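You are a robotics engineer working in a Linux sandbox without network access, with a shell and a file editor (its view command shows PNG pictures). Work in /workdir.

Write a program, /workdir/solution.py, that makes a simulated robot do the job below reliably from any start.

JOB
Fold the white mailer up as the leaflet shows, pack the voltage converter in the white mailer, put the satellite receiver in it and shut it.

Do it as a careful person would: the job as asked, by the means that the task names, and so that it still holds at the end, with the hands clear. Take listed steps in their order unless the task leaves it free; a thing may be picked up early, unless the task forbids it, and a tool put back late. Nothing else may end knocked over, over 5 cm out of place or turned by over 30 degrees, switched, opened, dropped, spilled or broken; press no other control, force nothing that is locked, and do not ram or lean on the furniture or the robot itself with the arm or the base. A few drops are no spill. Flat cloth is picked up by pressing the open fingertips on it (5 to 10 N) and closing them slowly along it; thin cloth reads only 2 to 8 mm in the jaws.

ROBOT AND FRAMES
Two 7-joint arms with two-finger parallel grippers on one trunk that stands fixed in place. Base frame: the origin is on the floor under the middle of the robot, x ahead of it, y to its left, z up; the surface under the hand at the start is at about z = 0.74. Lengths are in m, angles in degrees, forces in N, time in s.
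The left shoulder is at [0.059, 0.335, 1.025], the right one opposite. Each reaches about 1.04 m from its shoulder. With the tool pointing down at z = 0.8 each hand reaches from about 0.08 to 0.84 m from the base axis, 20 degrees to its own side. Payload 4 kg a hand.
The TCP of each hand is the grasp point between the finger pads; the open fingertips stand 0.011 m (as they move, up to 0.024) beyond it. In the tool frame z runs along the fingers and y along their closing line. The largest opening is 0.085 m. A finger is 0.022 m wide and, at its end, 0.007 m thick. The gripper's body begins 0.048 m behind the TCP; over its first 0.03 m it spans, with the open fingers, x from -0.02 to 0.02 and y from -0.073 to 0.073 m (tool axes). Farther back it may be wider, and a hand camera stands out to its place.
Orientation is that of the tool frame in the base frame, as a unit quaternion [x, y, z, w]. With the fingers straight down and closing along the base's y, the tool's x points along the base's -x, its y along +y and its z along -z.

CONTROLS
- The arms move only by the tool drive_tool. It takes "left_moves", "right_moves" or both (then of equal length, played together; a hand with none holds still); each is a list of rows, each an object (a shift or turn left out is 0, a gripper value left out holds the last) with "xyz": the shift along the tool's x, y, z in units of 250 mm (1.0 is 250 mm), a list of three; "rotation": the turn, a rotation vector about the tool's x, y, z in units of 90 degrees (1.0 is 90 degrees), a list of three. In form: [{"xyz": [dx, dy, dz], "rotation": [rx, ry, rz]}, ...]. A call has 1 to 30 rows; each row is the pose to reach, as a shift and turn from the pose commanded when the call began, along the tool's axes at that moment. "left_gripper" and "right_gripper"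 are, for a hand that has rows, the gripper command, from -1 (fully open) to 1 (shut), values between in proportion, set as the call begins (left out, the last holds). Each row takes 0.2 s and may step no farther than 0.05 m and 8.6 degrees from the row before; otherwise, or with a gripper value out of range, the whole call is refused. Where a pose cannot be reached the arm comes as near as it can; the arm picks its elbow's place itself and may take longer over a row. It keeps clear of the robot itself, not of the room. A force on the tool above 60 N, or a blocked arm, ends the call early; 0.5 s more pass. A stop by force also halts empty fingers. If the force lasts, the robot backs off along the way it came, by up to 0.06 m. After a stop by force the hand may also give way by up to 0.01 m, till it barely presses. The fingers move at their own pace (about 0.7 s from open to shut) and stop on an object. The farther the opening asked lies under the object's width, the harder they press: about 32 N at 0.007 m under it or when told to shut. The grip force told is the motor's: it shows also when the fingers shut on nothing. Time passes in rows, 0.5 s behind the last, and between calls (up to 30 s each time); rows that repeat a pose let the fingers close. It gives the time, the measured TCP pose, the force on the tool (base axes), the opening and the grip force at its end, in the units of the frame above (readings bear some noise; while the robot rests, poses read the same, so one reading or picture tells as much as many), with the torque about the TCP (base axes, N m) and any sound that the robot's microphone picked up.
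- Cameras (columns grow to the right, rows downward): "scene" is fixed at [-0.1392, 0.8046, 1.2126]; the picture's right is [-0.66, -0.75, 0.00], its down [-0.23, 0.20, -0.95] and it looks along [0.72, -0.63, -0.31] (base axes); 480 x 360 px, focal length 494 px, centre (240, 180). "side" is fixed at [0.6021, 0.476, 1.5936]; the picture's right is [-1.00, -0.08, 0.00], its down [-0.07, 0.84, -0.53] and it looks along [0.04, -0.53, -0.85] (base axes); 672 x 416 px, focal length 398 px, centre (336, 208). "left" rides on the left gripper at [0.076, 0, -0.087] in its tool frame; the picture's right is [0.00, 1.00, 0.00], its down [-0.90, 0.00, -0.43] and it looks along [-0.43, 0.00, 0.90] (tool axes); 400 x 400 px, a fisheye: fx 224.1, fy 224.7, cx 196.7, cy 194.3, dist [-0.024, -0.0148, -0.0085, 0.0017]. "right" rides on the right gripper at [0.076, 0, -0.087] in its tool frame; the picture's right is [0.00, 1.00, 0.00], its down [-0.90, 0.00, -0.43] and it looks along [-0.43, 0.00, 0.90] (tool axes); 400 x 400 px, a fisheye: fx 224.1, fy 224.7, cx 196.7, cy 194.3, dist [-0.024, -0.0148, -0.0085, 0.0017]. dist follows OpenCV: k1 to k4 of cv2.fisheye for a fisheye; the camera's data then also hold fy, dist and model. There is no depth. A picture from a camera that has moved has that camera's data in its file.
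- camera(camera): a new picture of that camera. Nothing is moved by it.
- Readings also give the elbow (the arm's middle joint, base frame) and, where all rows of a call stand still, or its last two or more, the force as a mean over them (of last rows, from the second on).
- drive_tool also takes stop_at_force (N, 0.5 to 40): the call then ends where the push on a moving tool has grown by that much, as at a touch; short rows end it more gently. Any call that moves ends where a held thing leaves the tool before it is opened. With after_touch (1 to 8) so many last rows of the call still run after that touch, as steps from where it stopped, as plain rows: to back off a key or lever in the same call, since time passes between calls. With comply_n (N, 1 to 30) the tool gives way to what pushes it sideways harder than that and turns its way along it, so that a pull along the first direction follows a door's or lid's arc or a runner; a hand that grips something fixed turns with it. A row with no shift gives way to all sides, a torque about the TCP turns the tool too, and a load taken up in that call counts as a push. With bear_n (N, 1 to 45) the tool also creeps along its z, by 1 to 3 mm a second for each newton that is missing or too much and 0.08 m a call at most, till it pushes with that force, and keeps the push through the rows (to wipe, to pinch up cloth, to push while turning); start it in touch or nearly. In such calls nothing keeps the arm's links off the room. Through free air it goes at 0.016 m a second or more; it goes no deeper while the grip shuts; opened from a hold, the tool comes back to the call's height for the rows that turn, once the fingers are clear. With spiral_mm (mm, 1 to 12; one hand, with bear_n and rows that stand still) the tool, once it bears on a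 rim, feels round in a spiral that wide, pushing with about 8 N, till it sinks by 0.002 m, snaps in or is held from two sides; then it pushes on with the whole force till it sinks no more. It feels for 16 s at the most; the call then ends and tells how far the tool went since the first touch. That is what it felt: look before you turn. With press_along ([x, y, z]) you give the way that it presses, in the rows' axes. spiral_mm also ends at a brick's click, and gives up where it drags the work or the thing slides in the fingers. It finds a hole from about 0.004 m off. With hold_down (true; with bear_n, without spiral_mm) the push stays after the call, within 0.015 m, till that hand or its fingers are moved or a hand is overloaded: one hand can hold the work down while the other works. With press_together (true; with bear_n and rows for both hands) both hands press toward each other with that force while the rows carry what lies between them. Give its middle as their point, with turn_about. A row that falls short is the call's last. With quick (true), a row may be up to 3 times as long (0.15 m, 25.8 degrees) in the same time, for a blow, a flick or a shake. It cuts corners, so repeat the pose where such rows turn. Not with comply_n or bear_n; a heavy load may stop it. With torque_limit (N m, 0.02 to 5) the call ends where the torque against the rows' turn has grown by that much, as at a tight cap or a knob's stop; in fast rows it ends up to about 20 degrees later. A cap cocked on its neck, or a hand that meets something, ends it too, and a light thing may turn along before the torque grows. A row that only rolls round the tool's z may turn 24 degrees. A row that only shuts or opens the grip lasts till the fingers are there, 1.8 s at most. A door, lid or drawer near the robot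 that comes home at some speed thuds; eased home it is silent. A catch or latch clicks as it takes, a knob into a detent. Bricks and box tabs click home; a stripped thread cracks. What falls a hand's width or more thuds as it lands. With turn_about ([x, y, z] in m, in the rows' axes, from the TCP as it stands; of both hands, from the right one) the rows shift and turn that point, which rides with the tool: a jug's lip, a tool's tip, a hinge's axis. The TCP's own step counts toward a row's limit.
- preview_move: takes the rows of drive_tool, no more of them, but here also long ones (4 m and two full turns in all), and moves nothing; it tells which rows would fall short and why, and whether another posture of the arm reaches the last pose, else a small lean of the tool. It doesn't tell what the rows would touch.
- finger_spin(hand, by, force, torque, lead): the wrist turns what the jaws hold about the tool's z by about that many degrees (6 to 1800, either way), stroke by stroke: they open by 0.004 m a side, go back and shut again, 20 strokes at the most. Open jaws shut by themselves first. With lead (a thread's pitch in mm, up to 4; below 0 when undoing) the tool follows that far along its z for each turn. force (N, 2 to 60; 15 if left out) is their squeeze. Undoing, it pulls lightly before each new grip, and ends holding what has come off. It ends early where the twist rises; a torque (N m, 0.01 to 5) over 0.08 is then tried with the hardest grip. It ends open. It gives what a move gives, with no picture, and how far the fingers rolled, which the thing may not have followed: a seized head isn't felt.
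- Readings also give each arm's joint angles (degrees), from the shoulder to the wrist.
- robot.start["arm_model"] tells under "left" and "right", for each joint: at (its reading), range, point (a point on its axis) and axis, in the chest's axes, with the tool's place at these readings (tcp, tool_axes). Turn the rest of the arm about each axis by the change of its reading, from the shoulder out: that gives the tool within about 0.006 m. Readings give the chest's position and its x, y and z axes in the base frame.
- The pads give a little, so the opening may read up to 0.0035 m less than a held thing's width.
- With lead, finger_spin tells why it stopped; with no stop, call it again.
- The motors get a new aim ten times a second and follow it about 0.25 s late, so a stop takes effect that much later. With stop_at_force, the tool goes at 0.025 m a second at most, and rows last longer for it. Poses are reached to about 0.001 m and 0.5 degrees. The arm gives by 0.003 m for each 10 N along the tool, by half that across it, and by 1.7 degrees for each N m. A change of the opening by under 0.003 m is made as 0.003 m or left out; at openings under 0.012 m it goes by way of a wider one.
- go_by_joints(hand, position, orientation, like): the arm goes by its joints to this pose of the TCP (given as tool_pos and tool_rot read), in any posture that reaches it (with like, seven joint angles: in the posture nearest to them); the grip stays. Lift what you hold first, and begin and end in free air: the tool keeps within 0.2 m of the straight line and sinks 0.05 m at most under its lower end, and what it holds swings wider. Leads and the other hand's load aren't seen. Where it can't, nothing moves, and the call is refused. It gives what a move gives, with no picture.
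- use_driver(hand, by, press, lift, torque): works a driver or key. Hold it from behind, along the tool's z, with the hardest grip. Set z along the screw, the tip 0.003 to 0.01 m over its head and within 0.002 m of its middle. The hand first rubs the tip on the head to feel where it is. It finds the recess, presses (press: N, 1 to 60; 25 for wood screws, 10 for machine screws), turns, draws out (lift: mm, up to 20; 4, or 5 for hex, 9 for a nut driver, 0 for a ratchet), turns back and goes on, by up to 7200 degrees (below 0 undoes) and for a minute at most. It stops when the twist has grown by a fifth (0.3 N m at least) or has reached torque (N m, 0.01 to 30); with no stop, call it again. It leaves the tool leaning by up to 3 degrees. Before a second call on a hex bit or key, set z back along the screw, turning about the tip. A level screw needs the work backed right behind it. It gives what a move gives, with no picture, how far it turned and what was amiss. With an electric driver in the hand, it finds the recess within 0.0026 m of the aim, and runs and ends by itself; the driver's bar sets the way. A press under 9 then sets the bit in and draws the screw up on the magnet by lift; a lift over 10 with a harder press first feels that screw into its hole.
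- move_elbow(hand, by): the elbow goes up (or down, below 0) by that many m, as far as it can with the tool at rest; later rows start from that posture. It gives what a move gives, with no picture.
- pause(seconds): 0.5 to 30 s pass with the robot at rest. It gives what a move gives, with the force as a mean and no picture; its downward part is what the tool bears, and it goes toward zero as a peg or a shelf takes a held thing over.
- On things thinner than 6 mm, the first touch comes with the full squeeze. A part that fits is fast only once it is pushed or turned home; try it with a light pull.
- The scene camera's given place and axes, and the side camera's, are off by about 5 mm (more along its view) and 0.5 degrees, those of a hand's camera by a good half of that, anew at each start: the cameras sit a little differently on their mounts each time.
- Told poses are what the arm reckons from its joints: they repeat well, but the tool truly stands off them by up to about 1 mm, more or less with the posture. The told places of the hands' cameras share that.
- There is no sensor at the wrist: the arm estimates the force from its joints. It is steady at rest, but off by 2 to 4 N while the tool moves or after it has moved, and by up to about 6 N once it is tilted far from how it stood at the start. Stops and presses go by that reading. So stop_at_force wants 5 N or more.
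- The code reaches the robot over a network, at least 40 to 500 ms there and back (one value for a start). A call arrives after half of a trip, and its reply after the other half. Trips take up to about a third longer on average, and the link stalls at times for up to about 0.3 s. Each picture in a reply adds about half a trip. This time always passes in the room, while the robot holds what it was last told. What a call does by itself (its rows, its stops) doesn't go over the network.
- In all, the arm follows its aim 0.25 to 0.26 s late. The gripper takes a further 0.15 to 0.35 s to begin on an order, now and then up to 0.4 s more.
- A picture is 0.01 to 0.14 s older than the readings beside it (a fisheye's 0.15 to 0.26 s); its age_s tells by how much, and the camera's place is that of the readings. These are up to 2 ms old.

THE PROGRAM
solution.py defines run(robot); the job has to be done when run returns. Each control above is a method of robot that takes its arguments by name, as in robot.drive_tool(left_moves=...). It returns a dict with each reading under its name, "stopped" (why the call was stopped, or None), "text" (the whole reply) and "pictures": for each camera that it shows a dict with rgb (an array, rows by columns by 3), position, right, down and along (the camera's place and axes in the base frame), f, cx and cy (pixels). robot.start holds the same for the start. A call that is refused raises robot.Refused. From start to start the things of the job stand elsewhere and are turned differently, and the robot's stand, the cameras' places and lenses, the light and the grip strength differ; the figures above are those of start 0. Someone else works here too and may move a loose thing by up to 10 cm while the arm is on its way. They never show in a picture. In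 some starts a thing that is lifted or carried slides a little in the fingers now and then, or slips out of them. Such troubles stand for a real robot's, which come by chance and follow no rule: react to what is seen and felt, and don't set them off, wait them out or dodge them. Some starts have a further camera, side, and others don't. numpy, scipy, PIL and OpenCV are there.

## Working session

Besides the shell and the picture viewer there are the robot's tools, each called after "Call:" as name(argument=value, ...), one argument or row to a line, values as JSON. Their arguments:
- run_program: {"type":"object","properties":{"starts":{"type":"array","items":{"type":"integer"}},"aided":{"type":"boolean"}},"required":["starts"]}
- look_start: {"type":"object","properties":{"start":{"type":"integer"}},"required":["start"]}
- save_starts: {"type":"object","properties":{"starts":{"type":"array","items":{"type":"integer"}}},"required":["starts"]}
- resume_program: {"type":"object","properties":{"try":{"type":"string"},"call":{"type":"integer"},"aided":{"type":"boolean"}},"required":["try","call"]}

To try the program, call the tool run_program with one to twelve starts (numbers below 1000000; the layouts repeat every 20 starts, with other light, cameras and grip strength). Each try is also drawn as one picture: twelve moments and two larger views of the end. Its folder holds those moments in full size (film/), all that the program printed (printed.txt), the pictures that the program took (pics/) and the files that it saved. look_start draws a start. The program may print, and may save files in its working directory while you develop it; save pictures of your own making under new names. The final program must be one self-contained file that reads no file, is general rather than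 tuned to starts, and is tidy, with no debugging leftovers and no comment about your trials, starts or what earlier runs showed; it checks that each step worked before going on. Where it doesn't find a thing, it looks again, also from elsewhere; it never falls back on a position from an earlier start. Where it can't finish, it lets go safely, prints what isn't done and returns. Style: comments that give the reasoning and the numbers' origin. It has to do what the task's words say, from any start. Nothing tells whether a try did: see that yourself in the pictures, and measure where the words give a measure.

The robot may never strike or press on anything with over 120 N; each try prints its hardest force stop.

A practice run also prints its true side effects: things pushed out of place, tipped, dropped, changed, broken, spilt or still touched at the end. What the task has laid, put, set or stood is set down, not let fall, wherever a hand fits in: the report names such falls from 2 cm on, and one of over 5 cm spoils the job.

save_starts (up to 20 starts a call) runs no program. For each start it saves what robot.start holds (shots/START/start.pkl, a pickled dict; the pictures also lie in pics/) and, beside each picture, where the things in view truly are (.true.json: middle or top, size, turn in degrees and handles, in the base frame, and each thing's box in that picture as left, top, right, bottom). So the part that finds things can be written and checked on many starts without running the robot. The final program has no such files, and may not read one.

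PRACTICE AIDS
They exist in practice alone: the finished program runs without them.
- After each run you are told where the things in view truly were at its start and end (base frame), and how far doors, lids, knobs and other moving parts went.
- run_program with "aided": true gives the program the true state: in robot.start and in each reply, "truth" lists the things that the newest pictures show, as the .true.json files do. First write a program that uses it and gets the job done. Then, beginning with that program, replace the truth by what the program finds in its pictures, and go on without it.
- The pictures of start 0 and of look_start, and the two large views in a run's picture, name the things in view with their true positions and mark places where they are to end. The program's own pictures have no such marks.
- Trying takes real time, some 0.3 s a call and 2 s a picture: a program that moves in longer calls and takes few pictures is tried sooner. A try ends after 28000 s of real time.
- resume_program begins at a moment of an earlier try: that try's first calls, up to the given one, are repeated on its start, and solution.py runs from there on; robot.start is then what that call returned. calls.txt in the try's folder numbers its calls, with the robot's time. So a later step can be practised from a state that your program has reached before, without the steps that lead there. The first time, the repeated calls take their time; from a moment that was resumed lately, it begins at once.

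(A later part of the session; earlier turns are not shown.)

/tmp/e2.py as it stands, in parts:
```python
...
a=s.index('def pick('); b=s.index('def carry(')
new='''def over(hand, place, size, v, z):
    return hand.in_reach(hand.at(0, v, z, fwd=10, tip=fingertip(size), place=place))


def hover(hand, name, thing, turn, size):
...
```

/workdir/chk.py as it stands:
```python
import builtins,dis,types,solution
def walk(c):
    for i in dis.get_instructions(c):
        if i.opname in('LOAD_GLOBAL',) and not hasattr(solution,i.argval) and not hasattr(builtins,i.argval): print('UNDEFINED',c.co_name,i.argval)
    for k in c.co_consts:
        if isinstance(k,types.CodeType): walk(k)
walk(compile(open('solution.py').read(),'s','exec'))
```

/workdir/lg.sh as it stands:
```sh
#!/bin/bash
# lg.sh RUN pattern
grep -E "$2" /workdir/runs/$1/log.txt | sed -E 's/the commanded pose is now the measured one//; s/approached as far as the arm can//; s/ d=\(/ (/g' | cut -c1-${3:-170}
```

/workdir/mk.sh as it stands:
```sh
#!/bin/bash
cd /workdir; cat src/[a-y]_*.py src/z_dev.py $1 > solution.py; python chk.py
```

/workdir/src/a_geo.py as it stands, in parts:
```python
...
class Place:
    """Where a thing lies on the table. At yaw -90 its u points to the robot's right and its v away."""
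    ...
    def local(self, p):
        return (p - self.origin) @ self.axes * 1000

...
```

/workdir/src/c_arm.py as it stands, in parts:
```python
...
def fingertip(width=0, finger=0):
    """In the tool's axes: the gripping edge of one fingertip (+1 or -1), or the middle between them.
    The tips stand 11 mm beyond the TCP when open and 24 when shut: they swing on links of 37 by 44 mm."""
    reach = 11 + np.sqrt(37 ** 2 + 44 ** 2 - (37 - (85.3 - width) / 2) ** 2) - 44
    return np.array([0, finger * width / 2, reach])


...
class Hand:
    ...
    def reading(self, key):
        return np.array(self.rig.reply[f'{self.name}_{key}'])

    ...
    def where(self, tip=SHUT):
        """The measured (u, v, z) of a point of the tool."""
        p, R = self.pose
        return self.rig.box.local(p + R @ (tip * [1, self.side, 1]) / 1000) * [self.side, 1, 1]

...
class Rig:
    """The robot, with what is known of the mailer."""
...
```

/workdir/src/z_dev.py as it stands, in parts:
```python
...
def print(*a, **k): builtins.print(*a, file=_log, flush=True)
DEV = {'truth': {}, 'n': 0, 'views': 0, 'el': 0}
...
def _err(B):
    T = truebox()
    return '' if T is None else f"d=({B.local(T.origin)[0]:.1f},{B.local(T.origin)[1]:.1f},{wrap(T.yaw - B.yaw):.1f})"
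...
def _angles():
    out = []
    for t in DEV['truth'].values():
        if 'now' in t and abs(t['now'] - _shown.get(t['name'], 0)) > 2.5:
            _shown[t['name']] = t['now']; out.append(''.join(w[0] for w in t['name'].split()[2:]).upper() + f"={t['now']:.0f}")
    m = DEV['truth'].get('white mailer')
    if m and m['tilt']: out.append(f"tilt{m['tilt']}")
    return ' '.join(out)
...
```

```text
truly, parts that move: white mailer left back ear turns from 90 (shut) to 0 (open) degrees: 0 at the start, -1.9 to 168 on the way, 89.5 at the end; white mailer left lid wing turns from 90 (shut) to 0 (open) degrees: 0 at the start, 0 to 172 on the way, 91.3 at the end; white mailer left outer wall turns from 90 (shut) to 0 (open) degrees: -0 at the start, -0.4 to 90.4 on the way, 89.5 at the end; white mailer left wall top turns from 90 (shut) to 0 (open) degrees: 0 at the start, -0.5 to 99.4 on the way, 89.8 at the end; white mailer left inner wall turns from 90 (shut) to 0 (open) degrees: 0 at the start, 0 to 106.5 on the way, 89.5 at the end; white mailer back wall turns from 90 (shut) to 0 (open) degrees: -0 at the start, -0 to 94.6 on the way, 91.2 at the end; white mailer lid turns from 90 (shut) to 0 (open) degrees: -0 at the start, -5.8 to 91.3 on the way, 91.3 at the end; white mailer tuck flap turns from 90 (shut) to 0 (open) degrees: -0 at the start, -0 to 118.9 on the way, 88.2 at the end
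The mailer is folded, packed and shut.

start 103: the program ran to its end; ended at 643 s after 369 calls; force stops 0; side effects: none; picture: runs/088_start103/film.png
truly, at the start (base frame, m): white mailer middle [0.4, 0.043, 0.741], turned -96.0 degrees; voltage converter middle [0.489, -0.274, 0.761], turned 149.0 degrees; white mailer inside top [0.404, 0.043, 0.743], turned -96.0 degrees; satellite receiver middle [0.441, -0.355, 0.761], turned 149.0 degrees; small work board middle [0.465, -0.314, 0.746], turned 149.0 degrees; white mailer front wall middle [0.316, 0.051, 0.741], turned to -0.0 degrees (shut 90.0, open 0.0); white mailer back wall middle [0.484, 0.035, 0.741], turned to -0.0 degrees (shut 90.0, open 0.0); white mailer right outer wall middle [0.388, -0.08, 0.741], turned to -0.0 degrees (shut 90.0, open 0.0); white mailer right front ear middle [0.306, -0.062, 0.741], turned to -0.0 degrees (shut 90.0, open 0.0); white mailer left outer wall middle [0.412, 0.167, 0.741], turned to -0.0 degrees (shut 90.0, open 0.0); white mailer left front ear middle [0.328, 0.164, 0.741], turned to -0.0 degrees (shut 90.0, open 0.0); white mailer right back ear middle [0.472, -0.078, 0.741], turned to 0.0 degrees (shut 90.0, open 0.0); white mailer right wall top middle [0.385, -0.114, 0.741], turned to 0.0 degrees (shut 90.0, open 0.0); white mailer left back ear middle [0.493, 0.148, 0.741], turned to 0.0 degrees (shut 90.0, open 0.0); white mailer left wall top middle [0.415, 0.2, 0.741], turned to 0.0 degrees (shut 90.0, open 0.0); white mailer right inner wall middle [0.381, -0.147, 0.741], turned to 0.0 degrees (shut 90.0, open 0.0)
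truly, at the end (base frame, m): white mailer middle [0.458, 0.021, 0.741], turned -90.0 degrees; voltage converter middle [0.459, 0.059, 0.752], turned 180.0 degrees; white mailer inside top [0.462, 0.021, 0.743], turned -90.0 degrees; satellite receiver middle [0.459, -0.005, 0.752], turned 180.0 degrees; white mailer right wall top middle [0.459, -0.069, 0.802], turned to 91.8 degrees (shut 90.0, open 0.0); white mailer left wall top middle [0.457, 0.111, 0.803], turned to 89.4 degrees (shut 90.0, open 0.0); white mailer lid middle [0.458, 0.021, 0.8], turned to 91.3 degrees (shut 90.0, open 0.0); white mailer right lid wing middle [0.459, -0.061, 0.778], turned to 90.8 degrees (shut 90.0, open 0.0); white mailer left lid wing middle [0.458, 0.102, 0.778], turned to 91.2 degrees (shut 90.0, open 0.0); white mailer right back ear middle [0.488, -0.069, 0.77], turned to 89.5 degrees (shut 90.0, open 0.0); white mailer left back ear middle [0.487, 0.111, 0.77], turned to 89.5 degrees (shut 90.0, open 0.0); white mailer right outer wall middle [0.459, -0.073, 0.772], turned to 89.6 degrees (shut 90.0, open 0.0); white mailer left inner wall middle [0.457, 0.107, 0.773], turned to 89.9 degrees (shut 90.0, open 0.0); white mailer right inner wall middle [0.459, -0.066, 0.772], turned to 87.5 degrees (shut 90.0, open 0.0); white mailer left outer wall middle [0.457, 0.114, 0.772], turned to 89.5 degrees (shut 90.0, open 0.0); white mailer right front ear middle [0.428, -0.07, 0.771], turned to 89.5 degrees (shut 90.0, open 0.0)
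truly, parts that move: white mailer front wall turns from 90 (shut) to 0 (open) degrees: -0 at the start, -0 to 134.3 on the way, 89.2 at the end; white mailer back wall turns from 90 (shut) to 0 (open) degrees: -0 at the start, -0 to 92.5 on the way, 91.2 at the end; white mailer right outer wall turns from 90 (shut) to 0 (open) degrees: -0 at the start, -0 to 101 on the way, 89.6 at the end; white mailer right front ear turns from 90 (shut) to 0 (open) degrees: -0 at the start, -0.2 to 169.2 on the way, 89.5 at the end; white mailer left outer wall turns from 90 (shut) to 0 (open) degrees: -0 at the start, -0.1 to 90.4 on the way, 89.5 at the end; white mailer left front ear turns from 90 (shut) to 0 (open) degrees: -0 at the start, -0.2 to 170.2 on the way, 89.5 at the end; white mailer right back ear turns from 90 (shut) to 0 (open) degrees: 0 at the start, -1.4 to 168.1 on the way, 89.5 at the end; white mailer right wall top turns from 90 (shut) to 0 (open) degrees: 0 at the start, 0 to 94.9 on the way, 91.8 at the end
The mailer is folded, packed and shut.

start 104: the program ran to its end; ended at 618 s after 324 calls; force stops 0; side effects: none; picture: runs/088_start104/film.png
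truly, at the start (base frame, m): white mailer middle [0.368, 0.089, 0.741], turned -97.0 degrees; voltage converter middle [0.596, -0.268, 0.761], turned 117.0 degrees; white mailer inside top [0.372, 0.088, 0.743], turned -97.0 degrees; satellite receiver middle [0.512, -0.31, 0.761], turned 117.0 degrees; white mailer left lid wing middle [0.547, 0.172, 0.741], turned to 0.0 degrees (shut 90.0, open 0.0); white mailer left back ear middle [0.464, 0.192, 0.741], turned to 0.0 degrees (shut 90.0, open 0.0); white mailer lid middle [0.534, 0.069, 0.741], turned to -0.0 degrees (shut 90.0, open 0.0); white mailer back wall middle [0.452, 0.079, 0.741], turned to -0.0 degrees (shut 90.0, open 0.0); white mailer left outer wall middle [0.383, 0.212, 0.741], turned to -0.0 degrees (shut 90.0, open 0.0); small work board middle [0.554, -0.289, 0.746], turned 117.0 degrees; white mailer left wall top middle [0.387, 0.246, 0.741], turned to 0.0 degrees (shut 90.0, open 0.0); white mailer tuck flap middle [0.613, 0.059, 0.741], turned to -0.0 degrees (shut 90.0, open 0.0); white mailer left inner wall middle [0.391, 0.279, 0.741], turned to 0.0 degrees (shut 90.0, open 0.0); mailer leaflet middle [0.784, 0.09, 0.873], turned -97.0 degrees; white mailer right lid wing middle [0.522, -0.035, 0.741], turned to 0.0 degrees (shut 90.0, open 0.0); white mailer left front ear middle [0.299, 0.212, 0.741], turned to -0.0 degrees (shut 90.0, open 0.0)
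truly, at the end (base frame, m): white mailer middle [0.459, 0.019, 0.741], turned -89.0 degrees; voltage converter middle [0.464, 0.06, 0.752], turned -179.0 degrees; white mailer inside top [0.463, 0.019, 0.743], turned -89.0 degrees; satellite receiver middle [0.462, -0.006, 0.752], turned -180.0 degrees; white mailer left wall top middle [0.458, 0.109, 0.803], turned to 89.6 degrees (shut 90.0, open 0.0); white mailer right wall top middle [0.46, -0.071, 0.802], turned to 90.8 degrees (shut 90.0, open 0.0); white mailer lid middle [0.459, 0.019, 0.8], turned to 91.3 degrees (shut 90.0, open 0.0); white mailer left lid wing middle [0.459, 0.1, 0.778], turned to 92.0 degrees (shut 90.0, open 0.0); white mailer right lid wing middle [0.461, -0.062, 0.778], turned to 92.1 degrees (shut 90.0, open 0.0); white mailer left back ear middle [0.487, 0.11, 0.77], turned to 89.5 degrees (shut 90.0, open 0.0); white mailer right back ear middle [0.489, -0.071, 0.77], turned to 89.5 degrees (shut 90.0, open 0.0); white mailer left inner wall middle [0.458, 0.106, 0.773], turned to 89.8 degrees (shut 90.0, open 0.0); white mailer left outer wall middle [0.458, 0.113, 0.772], turned to 89.5 degrees (shut 90.0, open 0.0); white mailer right outer wall middle [0.46, -0.074, 0.772], turned to 89.6 degrees (shut 90.0, open 0.0); white mailer right inner wall middle [0.46, -0.067, 0.772], turned to 88.6 degrees (shut 90.0, open 0.0); white mailer left front ear middle [0.427, 0.109, 0.771], turned to 89.5 degrees (shut 90.0, open 0.0)
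truly, parts that move: white mailer left lid wing turns from 90 (shut) to 0 (open) degrees: 0 at the start, 0 to 172 on the way, 92 at the end; white mailer left back ear turns from 90 (shut) to 0 (open) degrees: 0 at the start, -2 to 167 on the way, 89.5 at the end; white mailer lid turns from 90 (shut) to 0 (open) degrees: -0 at the start, -6.1 to 91.3 on the way, 91.3 at the end; white mailer back wall turns from 90 (shut) to 0 (open) degrees: -0 at the start, -0 to 94.6 on the way, 91.2 at the end; white mailer left outer wall turns from 90 (shut) to 0 (open) degrees: -0 at the start, -0 to 90.4 on the way, 89.5 at the end; white mailer left wall top turns from 90 (shut) to 0 (open) degrees: 0 at the start, -0.6 to 99.3 on the way, 89.6 at the end; white mailer tuck flap turns from 90 (shut) to 0 (open) degrees: -0 at the start, -0 to 118.2 on the way, 88.3 at the end; white mailer left inner wall turns from 90 (shut) to 0 (open) degrees: 0 at the start, 0 to 109.9 on the way, 89.8 at the end
The mailer is folded, packed and shut.

start 105: the program ran to its end; ended at 646 s after 338 calls; force stops 0; side effects: none; picture: runs/088_start105/film.png
truly, at the start (base frame, m): white mailer middle [0.464, 0.137, 0.741], turned -36.0 degrees; voltage converter middle [0.644, -0.366, 0.761], turned -16.0 degrees; white mailer inside top [0.467, 0.14, 0.743], turned -36.0 degrees; satellite receiver middle [0.67, -0.276, 0.761], turned -16.0 degrees; small work board middle [0.657, -0.321, 0.746], turned -16.0 degrees; white mailer left outer wall middle [0.364, 0.21, 0.741], turned to -0.0 degrees (shut 90.0, open 0.0); white mailer left back ear middle [0.422, 0.271, 0.741], turned to 0.0 degrees (shut 90.0, open 0.0); white mailer back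 wall middle [0.514, 0.205, 0.741], turned to -0.0 degrees (shut 90.0, open 0.0); white mailer left wall top middle [0.337, 0.23, 0.741], turned to -0.0 degrees (shut 90.0, open 0.0); white mailer left front ear middle [0.323, 0.137, 0.741], turned to -0.0 degrees (shut 90.0, open 0.0); white mailer front wall middle [0.414, 0.069, 0.741], turned to 0.0 degrees (shut 90.0, open 0.0); white mailer left inner wall middle [0.31, 0.25, 0.741], turned to 0.0 degrees (shut 90.0, open 0.0); white mailer left lid wing middle [0.479, 0.334, 0.741], turned to 0.0 degrees (shut 90.0, open 0.0); white mailer lid middle [0.563, 0.272, 0.741], turned to -0.0 degrees (shut 90.0, open 0.0); white mailer right outer wall middle [0.564, 0.063, 0.741], turned to -0.0 degrees (shut 90.0, open 0.0); white mailer right back ear middle [0.605, 0.136, 0.741], turned to 0.0 degrees (shut 90.0, open 0.0)
truly, at the end (base frame, m): white mailer middle [0.459, 0.021, 0.741], turned -90.0 degrees; voltage converter middle [0.463, 0.06, 0.752], turned 0.0 degrees; white mailer inside top [0.463, 0.021, 0.743], turned -90.0 degrees; satellite receiver middle [0.461, -0.003, 0.752], turned -1.0 degrees; white mailer left wall top middle [0.459, 0.112, 0.803], turned to 90.1 degrees (shut 90.0, open 0.0); white mailer right wall top middle [0.459, -0.069, 0.802], turned to 90.7 degrees (shut 90.0, open 0.0); white mailer lid middle [0.459, 0.021, 0.8], turned to 91.3 degrees (shut 90.0, open 0.0); white mailer right lid wing middle [0.46, -0.06, 0.778], turned to 92.2 degrees (shut 90.0, open 0.0); white mailer left lid wing middle [0.46, 0.103, 0.778], turned to 92.0 degrees (shut 90.0, open 0.0); white mailer right back ear middle [0.488, -0.069, 0.77], turned to 89.5 degrees (shut 90.0, open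 0.0); white mailer left back ear middle [0.489, 0.111, 0.77], turned to 89.5 degrees (shut 90.0, open 0.0); white mailer right outer wall middle [0.459, -0.072, 0.772], turned to 89.6 degrees (shut 90.0, open 0.0); white mailer left outer wall middle [0.459, 0.115, 0.772], turned to 89.5 degrees (shut 90.0, open 0.0); white mailer left inner wall middle [0.459, 0.108, 0.773], turned to 89.2 degrees (shut 90.0, open 0.0); white mailer right inner wall middle [0.459, -0.065, 0.772], turned to 88.6 degrees (shut 90.0, open 0.0); white mailer left front ear middle [0.429, 0.112, 0.771], turned to 89.5 degrees (shut 90.0, open 0.0)
truly, parts that move: white mailer left outer wall turns from 90 (shut) to 0 (open) degrees: -0 at the start, -0 to 90.4 on the way, 89.5 at the end; white mailer left back ear turns from 90 (shut) to 0 (open) degrees: 0 at the start, -1.9 to 168.5 on the way, 89.5 at the end; white mailer back wall turns from 90 (shut) to 0 (open) degrees: -0 at the start, -0 to 94.4 on the way, 91.2 at the end; white mailer left wall top turns from 90 (shut) to 0 (open) degrees: -0 at the start, -0.5 to 99.3 on the way, 90.1 at the end; white mailer left front ear turns from 90 (shut) to 0 (open) degrees: -0 at the start, -0 to 168.7 on the way, 89.5 at the end; white mailer front wall turns from 90 (shut) to 0 (open) degrees: 0 at the start, 0 to 133.6 on the way, 89.2 at the end; white mailer left inner wall turns from 90 (shut) to 0 (open) degrees: 0 at the start, 0 to 109.2 on the way, 89.2 at the end; white mailer left lid wing turns from 90 (shut) to 0 (open) degrees: 0 at the start, 0 to 171.9 on the way, 92 at the end
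The mailer is folded, packed and shut.

start 106: the program ran to its end; ended at 711 s after 344 calls; force stops 0; side effects: none; picture: runs/088_start106/film.png
truly, at the start (base frame, m): white mailer middle [0.382, 0.066, 0.741], turned -80.0 degrees; voltage converter middle [0.53, -0.381, 0.761], turned -14.0 degrees; white mailer inside top [0.386, 0.067, 0.743], turned -80.0 degrees; satellite receiver middle [0.554, -0.289, 0.761], turned -14.0 degrees; white mailer back wall middle [0.465, 0.081, 0.741], turned to -0.0 degrees (shut 90.0, open 0.0); white mailer lid middle [0.547, 0.095, 0.741], turned to -0.0 degrees (shut 90.0, open 0.0); white mailer left back ear middle [0.444, 0.192, 0.741], turned to 0.0 degrees (shut 90.0, open 0.0); white mailer right back ear middle [0.483, -0.032, 0.741], turned to 0.0 degrees (shut 90.0, open 0.0); small work board middle [0.542, -0.335, 0.746], turned -14.0 degrees; white mailer left lid wing middle [0.529, 0.198, 0.741], turned to 0.0 degrees (shut 90.0, open 0.0); white mailer left outer wall middle [0.36, 0.188, 0.741], turned to -0.0 degrees (shut 90.0, open 0.0); white mailer right lid wing middle [0.565, -0.008, 0.741], turned to 0.0 degrees (shut 90.0, open 0.0); white mailer right outer wall middle [0.403, -0.056, 0.741], turned to -0.0 degrees (shut 90.0, open 0.0); white mailer front wall middle [0.299, 0.052, 0.741], turned to 0.0 degrees (shut 90.0, open 0.0); white mailer left wall top middle [0.354, 0.222, 0.741], turned to 0.0 degrees (shut 90.0, open 0.0); white mailer tuck flap middle [0.625, 0.109, 0.741], turned to -0.0 degrees (shut 90.0, open 0.0)
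truly, at the end (base frame, m): white mailer middle [0.459, 0.021, 0.741], turned -90.0 degrees; voltage converter middle [0.461, 0.061, 0.752], turned 0.0 degrees; white mailer inside top [0.463, 0.021, 0.743], turned -90.0 degrees; satellite receiver middle [0.459, -0.007, 0.752], turned 1.0 degrees; white mailer right wall top middle [0.459, -0.069, 0.802], turned to 90.9 degrees (shut 90.0, open 0.0); white mailer left wall top middle [0.458, 0.112, 0.803], turned to 89.6 degrees (shut 90.0, open 0.0); white mailer lid middle [0.459, 0.021, 0.8], turned to 91.3 degrees (shut 90.0, open 0.0); white mailer right lid wing middle [0.46, -0.06, 0.778], turned to 92.6 degrees (shut 90.0, open 0.0); white mailer left lid wing middle [0.459, 0.102, 0.778], turned to 92.4 degrees (shut 90.0, open 0.0); white mailer right back ear middle [0.489, -0.069, 0.77], turned to 89.5 degrees (shut 90.0, open 0.0); white mailer left back ear middle [0.488, 0.112, 0.77], turned to 89.5 degrees (shut 90.0, open 0.0); white mailer right outer wall middle [0.459, -0.072, 0.772], turned to 89.6 degrees (shut 90.0, open 0.0); white mailer right inner wall middle [0.459, -0.065, 0.772], turned to 88.4 degrees (shut 90.0, open 0.0); white mailer left inner wall middle [0.458, 0.108, 0.773], turned to 89.8 degrees (shut 90.0, open 0.0); white mailer left outer wall middle [0.458, 0.115, 0.772], turned to 89.5 degrees (shut 90.0, open 0.0); white mailer right front ear middle [0.429, -0.069, 0.771], turned to 89.5 degrees (shut 90.0, open 0.0)
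truly, parts that move: white mailer back wall turns from 90 (shut) to 0 (open) degrees: -0 at the start, -0 to 94.9 on the way, 91.2 at the end; white mailer lid turns from 90 (shut) to 0 (open) degrees: -0 at the start, -6.2 to 91.3 on the way, 91.3 at the end; white mailer left back ear turns from 90 (shut) to 0 (open) degrees: 0 at the start, -2.1 to 167.4 on the way, 89.5 at the end; white mailer right back ear turns from 90 (shut) to 0 (open) degrees: 0 at the start, -1.1 to 167 on the way, 89.5 at the end; white mailer left lid wing turns from 90 (shut) to 0 (open) degrees: 0 at the start, 0 to 172 on the way, 92.4 at the end; white mailer left outer wall turns from 90 (shut) to 0 (open) degrees: -0 at the start, -0.1 to 90.4 on the way, 89.5 at the end; white mailer right lid wing turns from 90 (shut) to 0 (open) degrees: 0 at the start, 0 to 172 on the way, 92.6 at the end; white mailer right outer wall turns from 90 (shut) to 0 (open) degrees: -0 at the start, -0 to 100.3 on the way, 89.6 at the end
The mailer is folded, packed and shut.

start 107: the program ran to its end; ended at 534 s after 262 calls; force stops 0; side effects: none; picture: runs/088_start107/film.png
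truly, at the start (base frame, m): white mailer middle [0.466, 0.104, 0.741], turned -74.0 degrees; voltage converter middle [0.559, -0.351, 0.761], turned -30.0 degrees; white mailer inside top [0.469, 0.105, 0.743], turned -74.0 degrees; satellite receiver middle [0.605, -0.269, 0.761], turned -30.0 degrees; small work board middle [0.582, -0.31, 0.746], turned -30.0 degrees; white mailer right inner wall middle [0.52, -0.079, 0.741], turned to 0.0 degrees (shut 90.0, open 0.0); white mailer front wall middle [0.385, 0.08, 0.741], turned to 0.0 degrees (shut 90.0, open 0.0); white mailer back wall middle [0.547, 0.128, 0.741], turned to -0.0 degrees (shut 90.0, open 0.0); white mailer right wall top middle [0.51, -0.048, 0.741], turned to 0.0 degrees (shut 90.0, open 0.0); white mailer left outer wall middle [0.43, 0.223, 0.741], turned to -0.0 degrees (shut 90.0, open 0.0); white mailer left front ear middle [0.354, 0.189, 0.741], turned to -0.0 degrees (shut 90.0, open 0.0); white mailer right outer wall middle [0.501, -0.015, 0.741], turned to -0.0 degrees (shut 90.0, open 0.0); white mailer right front ear middle [0.418, -0.029, 0.741], turned to -0.0 degrees (shut 90.0, open 0.0); white mailer left back ear middle [0.513, 0.236, 0.741], turned to 0.0 degrees (shut 90.0, open 0.0); white mailer left wall top middle [0.421, 0.255, 0.741], turned to 0.0 degrees (shut 90.0, open 0.0); white mailer right back ear middle [0.578, 0.018, 0.741], turned to 0.0 degrees (shut 90.0, open 0.0)
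truly, at the end (base frame, m): white mailer middle [0.462, 0.031, 0.741], turned -90.0 degrees; voltage converter middle [0.559, -0.351, 0.761], turned -30.0 degrees; white mailer inside top [0.466, 0.031, 0.743], turned -90.0 degrees; satellite receiver middle [0.605, -0.269, 0.761], turned -30.0 degrees; white mailer tuck flap middle [0.509, 0.031, 0.934], turned to -0.0 degrees (shut 90.0, open 0.0); white mailer left lid wing middle [0.514, 0.135, 0.855], turned to -0.2 degrees (shut 90.0, open 0.0); white mailer right lid wing middle [0.514, -0.074, 0.855], turned to 1.4 degrees (shut 90.0, open 0.0); white mailer lid middle [0.514, 0.031, 0.855], turned to 5.3 degrees (shut 90.0, open 0.0); white mailer right wall top middle [0.462, -0.06, 0.803], turned to 89.7 degrees (shut 90.0, open 0.0); white mailer left back ear middle [0.494, 0.13, 0.771], turned to 67.9 degrees (shut 90.0, open 0.0); white mailer right back ear middle [0.493, -0.059, 0.771], turned to 89.5 degrees (shut 90.0, open 0.0); white mailer right inner wall middle [0.462, -0.056, 0.773], turned to 89.7 degrees (shut 90.0, open 0.0); white mailer right outer wall middle [0.462, -0.063, 0.772], turned to 89.5 degrees (shut 90.0, open 0.0); white mailer left front ear middle [0.429, 0.129, 0.771], turned to 70.2 degrees (shut 90.0, open 0.0); white mailer right front ear middle [0.431, -0.059, 0.771], turned to 89.5 degrees (shut 90.0, open 0.0); white mailer back wall middle [0.517, 0.031, 0.772], turned to 88.4 degrees (shut 90.0, open 0.0)
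truly, parts that move: white mailer right inner wall turns from 90 (shut) to 0 (open) degrees: 0 at the start, 0 to 110.7 on the way, 89.7 at the end; white mailer front wall turns from 90 (shut) to 0 (open) degrees: 0 at the start, 0 to 134.5 on the way, 88.8 at the end; white mailer back wall turns from 90 (shut) to 0 (open) degrees: -0 at the start, -0 to 90.2 on the way, 88.4 at the end; white mailer right wall top turns from 90 (shut) to 0 (open) degrees: 0 at the start, 0 to 98.2 on the way, 89.7 at the end; white mailer left outer wall turns from 90 (shut) to 0 (open) degrees: -0 at the start, -0 to 6.4 on the way, 6.4 at the end; white mailer left front ear turns from 90 (shut) to 0 (open) degrees: -0 at the start, -0.6 to 171.9 on the way, 70.2 at the end; white mailer right outer wall turns from 90 (shut) to 0 (open) degrees: -0 at the start, -0 to 101 on the way, 89.5 at the end; white mailer right front ear turns from 90 (shut) to 0 (open) degrees: -0 at the start, -0.6 to 171.4 on the way, 89.5 at the end
Stopped: the side wall stayed flat. Not done: lock the left side wall, pack the voltage converter, pack the satellite receiver, fold in the left wing, fold in the right wing, fold the tuck flap, shut the lid.

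start 108: the program ran to its end; ended at 649 s after 336 calls; force stops 0; side effects: none; picture: runs/088_start108/film.png
truly, at the start (base frame, m): white mailer middle [0.499, 0.051, 0.741], turned -114.0 degrees; voltage converter middle [0.661, -0.251, 0.761], turned 74.0 degrees; white mailer inside top [0.503, 0.05, 0.743], turned -114.0 degrees; satellite receiver middle [0.57, -0.225, 0.761], turned 74.0 degrees; white mailer left outer wall middle [0.549, 0.165, 0.741], turned to -0.0 degrees (shut 90.0, open 0.0); small work board middle [0.615, -0.238, 0.746], turned 74.0 degrees; white mailer left back ear middle [0.621, 0.122, 0.741], turned to 0.0 degrees (shut 90.0, open 0.0); white mailer left wall top middle [0.563, 0.196, 0.741], turned to 0.0 degrees (shut 90.0, open 0.0); white mailer left front ear middle [0.469, 0.189, 0.741], turned to -0.0 degrees (shut 90.0, open 0.0); white mailer back wall middle [0.577, 0.017, 0.741], turned to -0.0 degrees (shut 90.0, open 0.0); white mailer front wall middle [0.422, 0.085, 0.741], turned to 0.0 degrees (shut 90.0, open 0.0); white mailer left inner wall middle [0.576, 0.226, 0.741], turned to 0.0 degrees (shut 90.0, open 0.0); white mailer left lid wing middle [0.695, 0.079, 0.741], turned to 0.0 degrees (shut 90.0, open 0.0); white mailer lid middle [0.653, -0.016, 0.741], turned to -0.0 degrees (shut 90.0, open 0.0); white mailer right outer wall middle [0.45, -0.062, 0.741], turned to -0.0 degrees (shut 90.0, open 0.0); white mailer right back ear middle [0.53, -0.086, 0.741], turned to 0.0 degrees (shut 90.0, open 0.0)
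truly, at the end (base frame, m): white mailer middle [0.461, 0.021, 0.741], turned -89.0 degrees; voltage converter middle [0.464, 0.061, 0.752], turned -179.0 degrees; white mailer inside top [0.465, 0.021, 0.743], turned -89.0 degrees; white mailer right wall top middle [0.462, -0.069, 0.802], turned to 91.3 degrees (shut 90.0, open 0.0); white mailer left wall top middle [0.46, 0.111, 0.803], turned to 87.7 degrees (shut 90.0, open 0.0); white mailer lid middle [0.461, 0.021, 0.8], turned to 91.4 degrees (shut 90.0, open 0.0); white mailer right lid wing middle [0.462, -0.06, 0.778], turned to 92.4 degrees (shut 90.0, open 0.0); white mailer left lid wing middle [0.461, 0.102, 0.778], turned to 92.2 degrees (shut 90.0, open 0.0); white mailer right back ear middle [0.491, -0.069, 0.77], turned to 89.5 degrees (shut 90.0, open 0.0); white mailer left back ear middle [0.489, 0.111, 0.77], turned to 89.5 degrees (shut 90.0, open 0.0); white mailer right outer wall middle [0.462, -0.073, 0.772], turned to 89.6 degrees (shut 90.0, open 0.0); white mailer left inner wall middle [0.46, 0.107, 0.773], turned to 91.7 degrees (shut 90.0, open 0.0); white mailer right inner wall middle [0.461, -0.065, 0.772], turned to 88.0 degrees (shut 90.0, open 0.0); white mailer left outer wall middle [0.46, 0.114, 0.772], turned to 89.5 degrees (shut 90.0, open 0.0); white mailer right front ear middle [0.431, -0.069, 0.771], turned to 89.5 degrees (shut 90.0, open 0.0); white mailer left front ear middle [0.429, 0.111, 0.771], turned to 89.5 degrees (shut 90.0, open 0.0)
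truly, parts that move: white mailer left outer wall turns from 90 (shut) to 0 (open) degrees: -0 at the start, -0 to 90.5 on the way, 89.5 at the end; white mailer left back ear turns from 90 (shut) to 0 (open) degrees: 0 at the start, -1.2 to 167.7 on the way, 89.5 at the end; white mailer left wall top turns from 90 (shut) to 0 (open) degrees: 0 at the start, -0.5 to 94.1 on the way, 87.7 at the end; white mailer left front ear turns from 90 (shut) to 0 (open) degrees: -0 at the start, -0.1 to 171 on the way, 89.5 at the end; white mailer back wall turns from 90 (shut) to 0 (open) degrees: -0 at the start, -0 to 91.3 on the way, 91.2 at the end; white mailer front wall turns from 90 (shut) to 0 (open) degrees: 0 at the start, 0 to 134.2 on the way, 89.2 at the end; white mailer left inner wall turns from 90 (shut) to 0 (open) degrees: 0 at the start, 0 to 136.7 on the way, 91.7 at the end; white mailer left lid wing turns from 90 (shut) to 0 (open) degrees: 0 at the start, 0 to 172 on the way, 92.2 at the end
The mailer is folded, packed and shut.

start 109: the program ran to its end; ended at 646 s after 360 calls; force stops 0; side effects: none; picture: runs/088_start109/film.png
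truly, at the start (base frame, m): white mailer middle [0.614, 0.058, 0.741], turned -94.0 degrees; voltage converter middle [0.677, -0.231, 0.761], turned -120.0 degrees; white mailer inside top [0.618, 0.058, 0.743], turned -94.0 degrees; satellite receiver middle [0.758, -0.277, 0.761], turned -120.0 degrees; white mailer left front ear middle [0.539, 0.177, 0.741], turned to -0.0 degrees (shut 90.0, open 0.0); white mailer front wall middle [0.53, 0.064, 0.741], turned to 0.0 degrees (shut 90.0, open 0.0); white mailer left outer wall middle [0.622, 0.182, 0.741], turned to -0.0 degrees (shut 90.0, open 0.0); white mailer left wall top middle [0.625, 0.215, 0.741], turned to 0.0 degrees (shut 90.0, open 0.0); white mailer right inner wall middle [0.601, -0.133, 0.741], turned to 0.0 degrees (shut 90.0, open 0.0); white mailer left inner wall middle [0.627, 0.249, 0.741], turned to 0.0 degrees (shut 90.0, open 0.0); white mailer right wall top middle [0.603, -0.1, 0.741], turned to 0.0 degrees (shut 90.0, open 0.0); white mailer right front ear middle [0.523, -0.05, 0.741], turned to -0.0 degrees (shut 90.0, open 0.0); white mailer left back ear middle [0.705, 0.166, 0.741], turned to 0.0 degrees (shut 90.0, open 0.0); white mailer right outer wall middle [0.605, -0.066, 0.741], turned to -0.0 degrees (shut 90.0, open 0.0); white mailer back wall middle [0.698, 0.052, 0.741], turned to -0.0 degrees (shut 90.0, open 0.0); small work board middle [0.718, -0.254, 0.746], turned -120.0 degrees
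truly, at the end (base frame, m): white mailer middle [0.508, 0.019, 0.741], turned -90.0 degrees; voltage converter middle [0.512, 0.059, 0.752], turned 1.0 degrees; white mailer inside top [0.512, 0.019, 0.743], turned -90.0 degrees; satellite receiver middle [0.51, -0.004, 0.752], turned 0.0 degrees; white mailer right wall top middle [0.509, -0.071, 0.802], turned to 90.5 degrees (shut 90.0, open 0.0); white mailer left wall top middle [0.508, 0.109, 0.803], turned to 90.4 degrees (shut 90.0, open 0.0); white mailer lid middle [0.509, 0.019, 0.8], turned to 91.3 degrees (shut 90.0, open 0.0); white mailer right lid wing middle [0.51, -0.062, 0.778], turned to 92.4 degrees (shut 90.0, open 0.0); white mailer left lid wing middle [0.509, 0.1, 0.778], turned to 92.3 degrees (shut 90.0, open 0.0); white mailer right back ear middle [0.539, -0.071, 0.77], turned to 89.5 degrees (shut 90.0, open 0.0); white mailer left back ear middle [0.537, 0.11, 0.77], turned to 89.5 degrees (shut 90.0, open 0.0); white mailer right outer wall middle [0.509, -0.074, 0.772], turned to 89.5 degrees (shut 90.0, open 0.0); white mailer right inner wall middle [0.509, -0.067, 0.772], turned to 88.8 degrees (shut 90.0, open 0.0); white mailer left outer wall middle [0.508, 0.113, 0.772], turned to 89.5 degrees (shut 90.0, open 0.0); white mailer left inner wall middle [0.508, 0.106, 0.772], turned to 88.9 degrees (shut 90.0, open 0.0); white mailer right front ear middle [0.479, -0.071, 0.771], turned to 89.5 degrees (shut 90.0, open 0.0)
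truly, parts that move: white mailer left front ear turns from 90 (shut) to 0 (open) degrees: -0 at the start, -0 to 171.9 on the way, 89.5 at the end; white mailer front wall turns from 90 (shut) to 0 (open) degrees: 0 at the start, 0 to 133.2 on the way, 89.2 at the end; white mailer left outer wall turns from 90 (shut) to 0 (open) degrees: -0 at the start, -0 to 90.4 on the way, 89.5 at the end; white mailer left wall top turns from 90 (shut) to 0 (open) degrees: 0 at the start, -0.5 to 99.3 on the way, 90.4 at the end; white mailer right inner wall turns from 90 (shut) to 0 (open) degrees: 0 at the start, 0 to 110.7 on the way, 88.8 at the end; white mailer left inner wall turns from 90 (shut) to 0 (open) degrees: 0 at the start, 0 to 100.6 on the way, 88.9 at the end; white mailer right wall top turns from 90 (shut) to 0 (open) degrees: 0 at the start, 0 to 99 on the way, 90.5 at the end; white mailer right front ear turns from 90 (shut) to 0 (open) degrees: -0 at the start, -0 to 169.3 on the way, 89.5 at the end
The mailer is folded, packed and shut.
```

```bash
cd /workdir && ./mk.sh && ls runs/088_start108 runs/088_start108/pics | tr '\n' ' ' | cut -c1-1500; echo; tail -5 runs/088_start107/calls.txt | cut -c1-200; cat > sheet.py <<'E'
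import sys,glob,cv2,numpy as np
fs=sorted(glob.glob(f'/workdir/runs/{sys.argv[1]}/pics/*.png')); ims=[]
for i in sys.argv[2:]:
    im=cv2.resize(cv2.imread(fs[int(i)]),(400,400)); cv2.putText(im,fs[int(i)].split('/')[-1],(5,15),0,0.5,(0,255,255),1); ims.append(im)
while len(ims)%3: ims.append(ims[0]*0)
cv2.imwrite('/workdir/v/a.png',np.vstack([np.hstack(ims[i:i+3]) for i in range(0,len(ims),3)]))
E
python sheet.py 088_start108 -7 -6 -5 -4 -2 -1
```

```text
runs/088_start108: calls.txt film film.png pics printed.txt solution.py  runs/088_start108/pics: 000_left.json 000_left.png 000_right.json 000_right.png 000_scene.json 000_scene.png 000_side.json 000_side.png 004_left.json 004_left.png 005_right.json 005_right.png 007_left.json 007_left.png 008_right.json 008_right.png 015_left.json 015_left.png 016_right.json 016_right.png 018_left.json 018_left.png 019_right.json 019_right.png 027_left.json 027_left.png 028_right.json 028_right.png 036_left.json 036_left.png 037_right.json 037_right.png 040_left.json 040_left.png 042_right.json 042_right.png 044_left.json 044_left.png 045_right.json 045_right.png 047_left.json 047_left.png 048_right.json 048_right.png 054_right.json 054_right.png 066_left.json 066_left.png 067_right.json 067_right.png 074_right.json 074_right.png 089_left.json 089_left.png 090_right.json 090_right.png 096_right.json 096_right.png 102_left.json 102_left.png 103_right.json 103_right.png 110_right.json 110_right.png 123_left.json 123_left.png 124_right.json 124_right.png 132_left.json 132_left.png 144_left.json 144_left.png 145_right.json 145_right.png 151_right.json 151_right.png 161_left.json 161_left.png 162_right.json 162_right.png 181_left.json 181_left.png 197_left.json 197_left.png 198_right.json 198_right.png 206_left.json 206_left.png 216_left.json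 216_left.png 244_left.json 244_left.png 245_right.json 245_right.png 249_right.json 249_right.png 253_right.json 253_right.png 258_right.json 258_right.png

258 529.9 s camera
259 531.4 s drive_tool
260 531.7 s camera
261 532.1 s camera
262 533.6 s drive_tool
```

View /workdir/v/a.png

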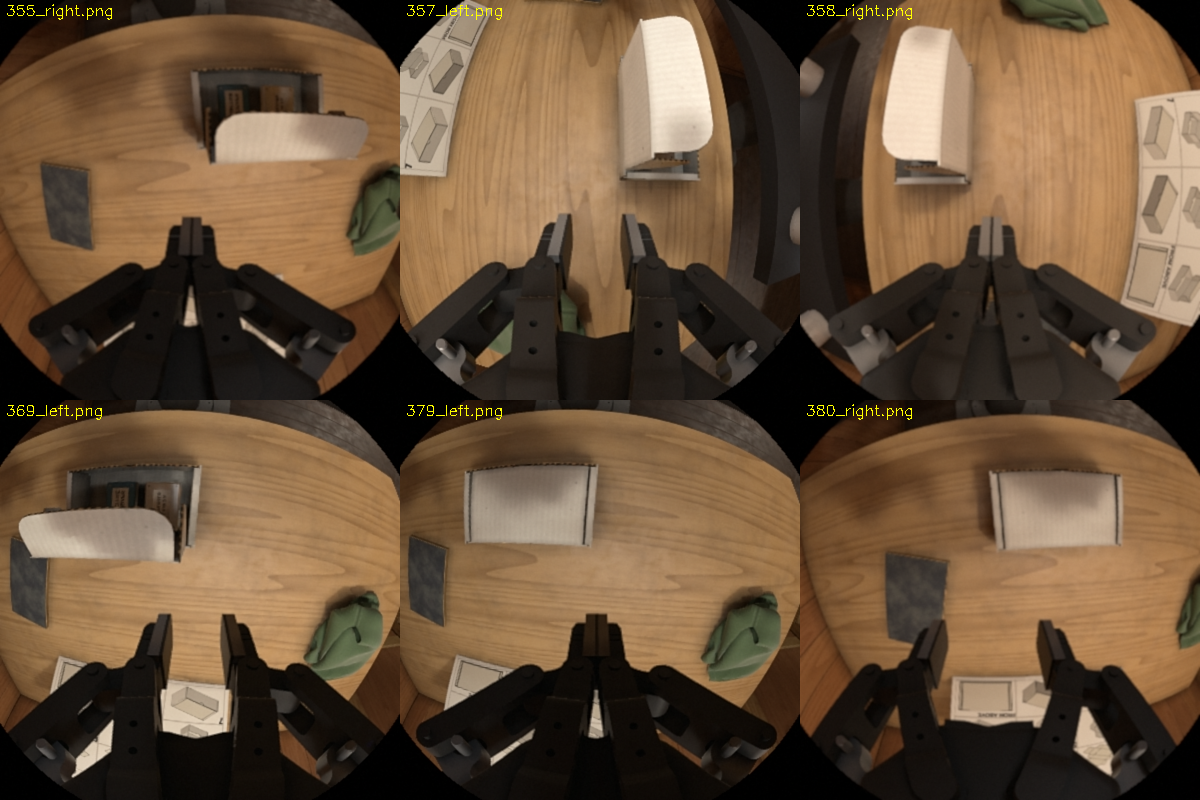

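Call:
run_program(
  starts=[107],
  aided=true,
)

```text
start 107: the program ran to its end; ended at 656 s after 321 calls; force stops 0; side effects: none; picture: runs/089_start107/film.png
truly, at the start (base frame, m): white mailer middle [0.466, 0.104, 0.741], turned -74.0 degrees; voltage converter middle [0.559, -0.351, 0.761], turned -30.0 degrees; white mailer inside top [0.469, 0.105, 0.743], turned -74.0 degrees; satellite receiver middle [0.605, -0.269, 0.761], turned -30.0 degrees; small work board middle [0.582, -0.31, 0.746], turned -30.0 degrees; white mailer right inner wall middle [0.52, -0.079, 0.741], turned to 0.0 degrees (shut 90.0, open 0.0); white mailer front wall middle [0.385, 0.08, 0.741], turned to 0.0 degrees (shut 90.0, open 0.0); white mailer back wall middle [0.547, 0.128, 0.741], turned to -0.0 degrees (shut 90.0, open 0.0); white mailer right wall top middle [0.51, -0.048, 0.741], turned to 0.0 degrees (shut 90.0, open 0.0); white mailer left outer wall middle [0.43, 0.223, 0.741], turned to -0.0 degrees (shut 90.0, open 0.0); white mailer left front ear middle [0.354, 0.189, 0.741], turned to -0.0 degrees (shut 90.0, open 0.0); white mailer right outer wall middle [0.501, -0.015, 0.741], turned to -0.0 degrees (shut 90.0, open 0.0); white mailer right front ear middle [0.418, -0.029, 0.741], turned to -0.0 degrees (shut 90.0, open 0.0); white mailer left back ear middle [0.513, 0.236, 0.741], turned to 0.0 degrees (shut 90.0, open 0.0); white mailer left wall top middle [0.421, 0.255, 0.741], turned to 0.0 degrees (shut 90.0, open 0.0); white mailer right back ear middle [0.578, 0.018, 0.741], turned to 0.0 degrees (shut 90.0, open 0.0)
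truly, at the end (base frame, m): white mailer middle [0.455, 0.021, 0.741], turned -91.0 degrees; voltage converter middle [0.46, 0.059, 0.752], turned -1.0 degrees; white mailer inside top [0.459, 0.021, 0.743], turned -91.0 degrees; satellite receiver middle [0.456, -0.003, 0.752], turned -1.0 degrees; white mailer left wall top middle [0.456, 0.111, 0.803], turned to 90.2 degrees (shut 90.0, open 0.0); white mailer right wall top middle [0.454, -0.069, 0.802], turned to 90.5 degrees (shut 90.0, open 0.0); white mailer lid middle [0.455, 0.021, 0.8], turned to 91.3 degrees (shut 90.0, open 0.0); white mailer left lid wing middle [0.457, 0.102, 0.778], turned to 92.3 degrees (shut 90.0, open 0.0); white mailer right lid wing middle [0.455, -0.06, 0.778], turned to 92.6 degrees (shut 90.0, open 0.0); white mailer left back ear middle [0.485, 0.11, 0.77], turned to 89.5 degrees (shut 90.0, open 0.0); white mailer right back ear middle [0.483, -0.07, 0.77], turned to 89.5 degrees (shut 90.0, open 0.0); white mailer left inner wall middle [0.456, 0.107, 0.773], turned to 89.1 degrees (shut 90.0, open 0.0); white mailer left outer wall middle [0.456, 0.114, 0.772], turned to 89.5 degrees (shut 90.0, open 0.0); white mailer right outer wall middle [0.454, -0.073, 0.772], turned to 89.6 degrees (shut 90.0, open 0.0); white mailer right inner wall middle [0.454, -0.066, 0.772], turned to 88.8 degrees (shut 90.0, open 0.0); white mailer left front ear middle [0.425, 0.111, 0.771], turned to 89.5 degrees (shut 90.0, open 0.0)
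truly, parts that move: white mailer right inner wall turns from 90 (shut) to 0 (open) degrees: 0 at the start, 0 to 110.6 on the way, 88.8 at the end; white mailer front wall turns from 90 (shut) to 0 (open) degrees: 0 at the start, 0 to 134.1 on the way, 89.2 at the end; white mailer back wall turns from 90 (shut) to 0 (open) degrees: -0 at the start, -0 to 94.9 on the way, 91.2 at the end; white mailer right wall top turns from 90 (shut) to 0 (open) degrees: 0 at the start, 0 to 98.1 on the way, 90.5 at the end; white mailer left outer wall turns from 90 (shut) to 0 (open) degrees: -0 at the start, -0 to 90.4 on the way, 89.5 at the end; white mailer left front ear turns from 90 (shut) to 0 (open) degrees: -0 at the start, -0 to 172 on the way, 89.5 at the end; white mailer right outer wall turns from 90 (shut) to 0 (open) degrees: -0 at the start, -0 to 101 on the way, 89.6 at the end; white mailer right front ear turns from 90 (shut) to 0 (open) degrees: -0 at the start, -0 to 169.7 on the way, 89.5 at the end
```

```bash
cd /workdir && ls runs/088_start107/pics/*.png | tail -22 | xargs -n1 basename | tr '\n' ' '; echo; sed -n '165,215p' runs/088_start107/calls.txt | awk '{printf "%s:%s:%s ", $1,$2,substr($4,1,3)}'; echo; ./lg.sh 089_start107 "hook|side over|pinch|== lock" 150 | sed -n 6,16p; python sheet.py 088_start107 -20 -19 -18 -17 -16 -2
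```

```text
216_left.png 217_right.png 219_left.png 220_right.png 229_left.png 240_left.png 244_left.png 245_right.png 247_left.png 248_right.png 257_left.png 268_left.png 272_left.png 273_right.png 275_left.png 276_right.png 285_left.png 296_left.png 300_left.png 301_right.png 303_left.png 304_right.png 
165:342.0:dri 166:344.2:dri 167:344.4:cam 168:346.6:dri 169:350.3:dri 170:356.1:dri 171:362.8:dri 172:364.6:dri 173:368.7:dri 174:370.1:dri 175:370.4:cam 176:372.9:dri 177:375.6:dri 178:376.8:dri 179:377.0:cam 180:377.4:cam 181:378.9:dri 182:379.2:cam 183:379.6:cam 184:381.2:dri 185:383.2:dri 186:384.4:dri 187:386.3:dri 188:387.5:dri 189:388.9:dri 190:391.1:dri 191:391.3:cam 192:393.6:dri 193:397.4:dri 194:398.6:dri 195:399.7:dri 196:405.5:dri 197:412.2:dri 198:414.2:dri 199:418.3:dri 200:419.8:dri 201:420.1:cam 202:422.4:dri 203:425.7:dri 204:426.9:dri 205:427.1:cam 206:427.5:cam 207:429.0:dri 208:429.3:cam 209:429.7:cam 210:431.3:dri 211:434.0:dri 212:435.2:dri 213:437.2:dri 214:438.4:dri 215:439.9:dri 
[54/17] 112s hooktop lag=4.1 R(107.6,167.1,96.1) F(-0,6,6) w85.5 o42 (0.2,0.0,-0.1) BW=30 L=15 RLW=6
[106/28] 229s == lock the right side wall (-0.3,0.2,-0.1) 
[112/29] 241s hook lag=4.9 aimed=-5.5 R(218.4,0.4,-0.6) F(7,3,3) w61.9 o41 (-0.2,0.2,-0.0) 
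[113/29] 247s hooktop lag=2.5 R(200.8,0.4,47.0) F(4,2,1) w61.6 o41 (-0.2,0.2,-0.2) RIW=15 RWT=25 ROW=4
[115/29] 256s side over R(53.3,0.1,85.5) F(1,-0,5) w60.8 o41 (-0.3,0.4,-0.1) RIW=10 RWT=32 ROW=101 RFE=110 RBE=110
[154/34] 334s == lock the left side wall (-0.5,-0.9,-0.5) 
[160/34] 345s pinch R(90.2,0.8,30.4) F(1,-5,15) w9.5 o-1 (-0.1,-1.0,0.0) 
[163/35] 352s hook lag=5.2 aimed=-5.5 L(218.7,-0.2,-0.1) F(7,0,-0) w61.9 o15 (0.1,-1.0,-0.0) 
[164/35] 357s hooktop lag=3.5 L(202.0,-0.6,47.1) F(3,-0,2) w61.6 o14 (1.0,-0.7,0.3) LOW=4 LWT=22 LIW=15
[166/35] 366s side over L(53.7,-0.4,85.4) F(-0,1,0) w60.8 o15 (0.9,-0.3,0.3) LOW=90 LWT=50
[254/52] 518s pinch R(90.3,-10.1,42.4) F(3,-3,13) w9.5 o-2 (-0.1,-1.0,0.0) 
```

View /workdir/v/a.png

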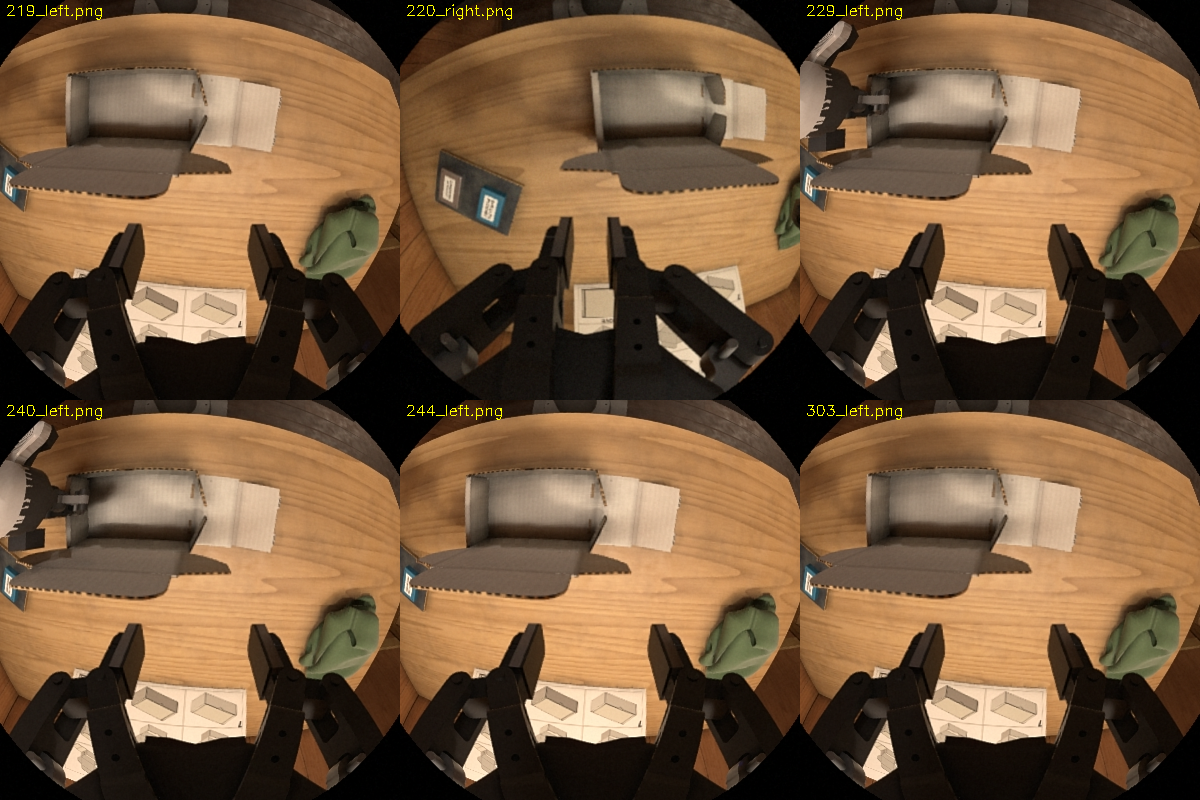

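```bash
cd /workdir && cat > /tmp/p.py <<'E'
def _run(robot):
    rig=Rig(robot); rig.box=Place(0.46,0.03,-90)
    h=rig.left; tip=fingertip(60,-1)+[0,0,0.5]
    builtins.print(np.round(h.where(tip),1), h.reading('ft_force'), h.width, np.round(rig.right.where(),1), rig.right.reading('ft_force'), _err(rig.box), _angles())
    for t in DEV['truth'].values():
        if 'left' in t['name'] and 'wall' in t['name']: builtins.print(t['name'][13:], t['now'], np.round(rig.box.local(np.array(t['centre']))))
E
./mk.sh /tmp/p.py
```

```text
(no output)
```

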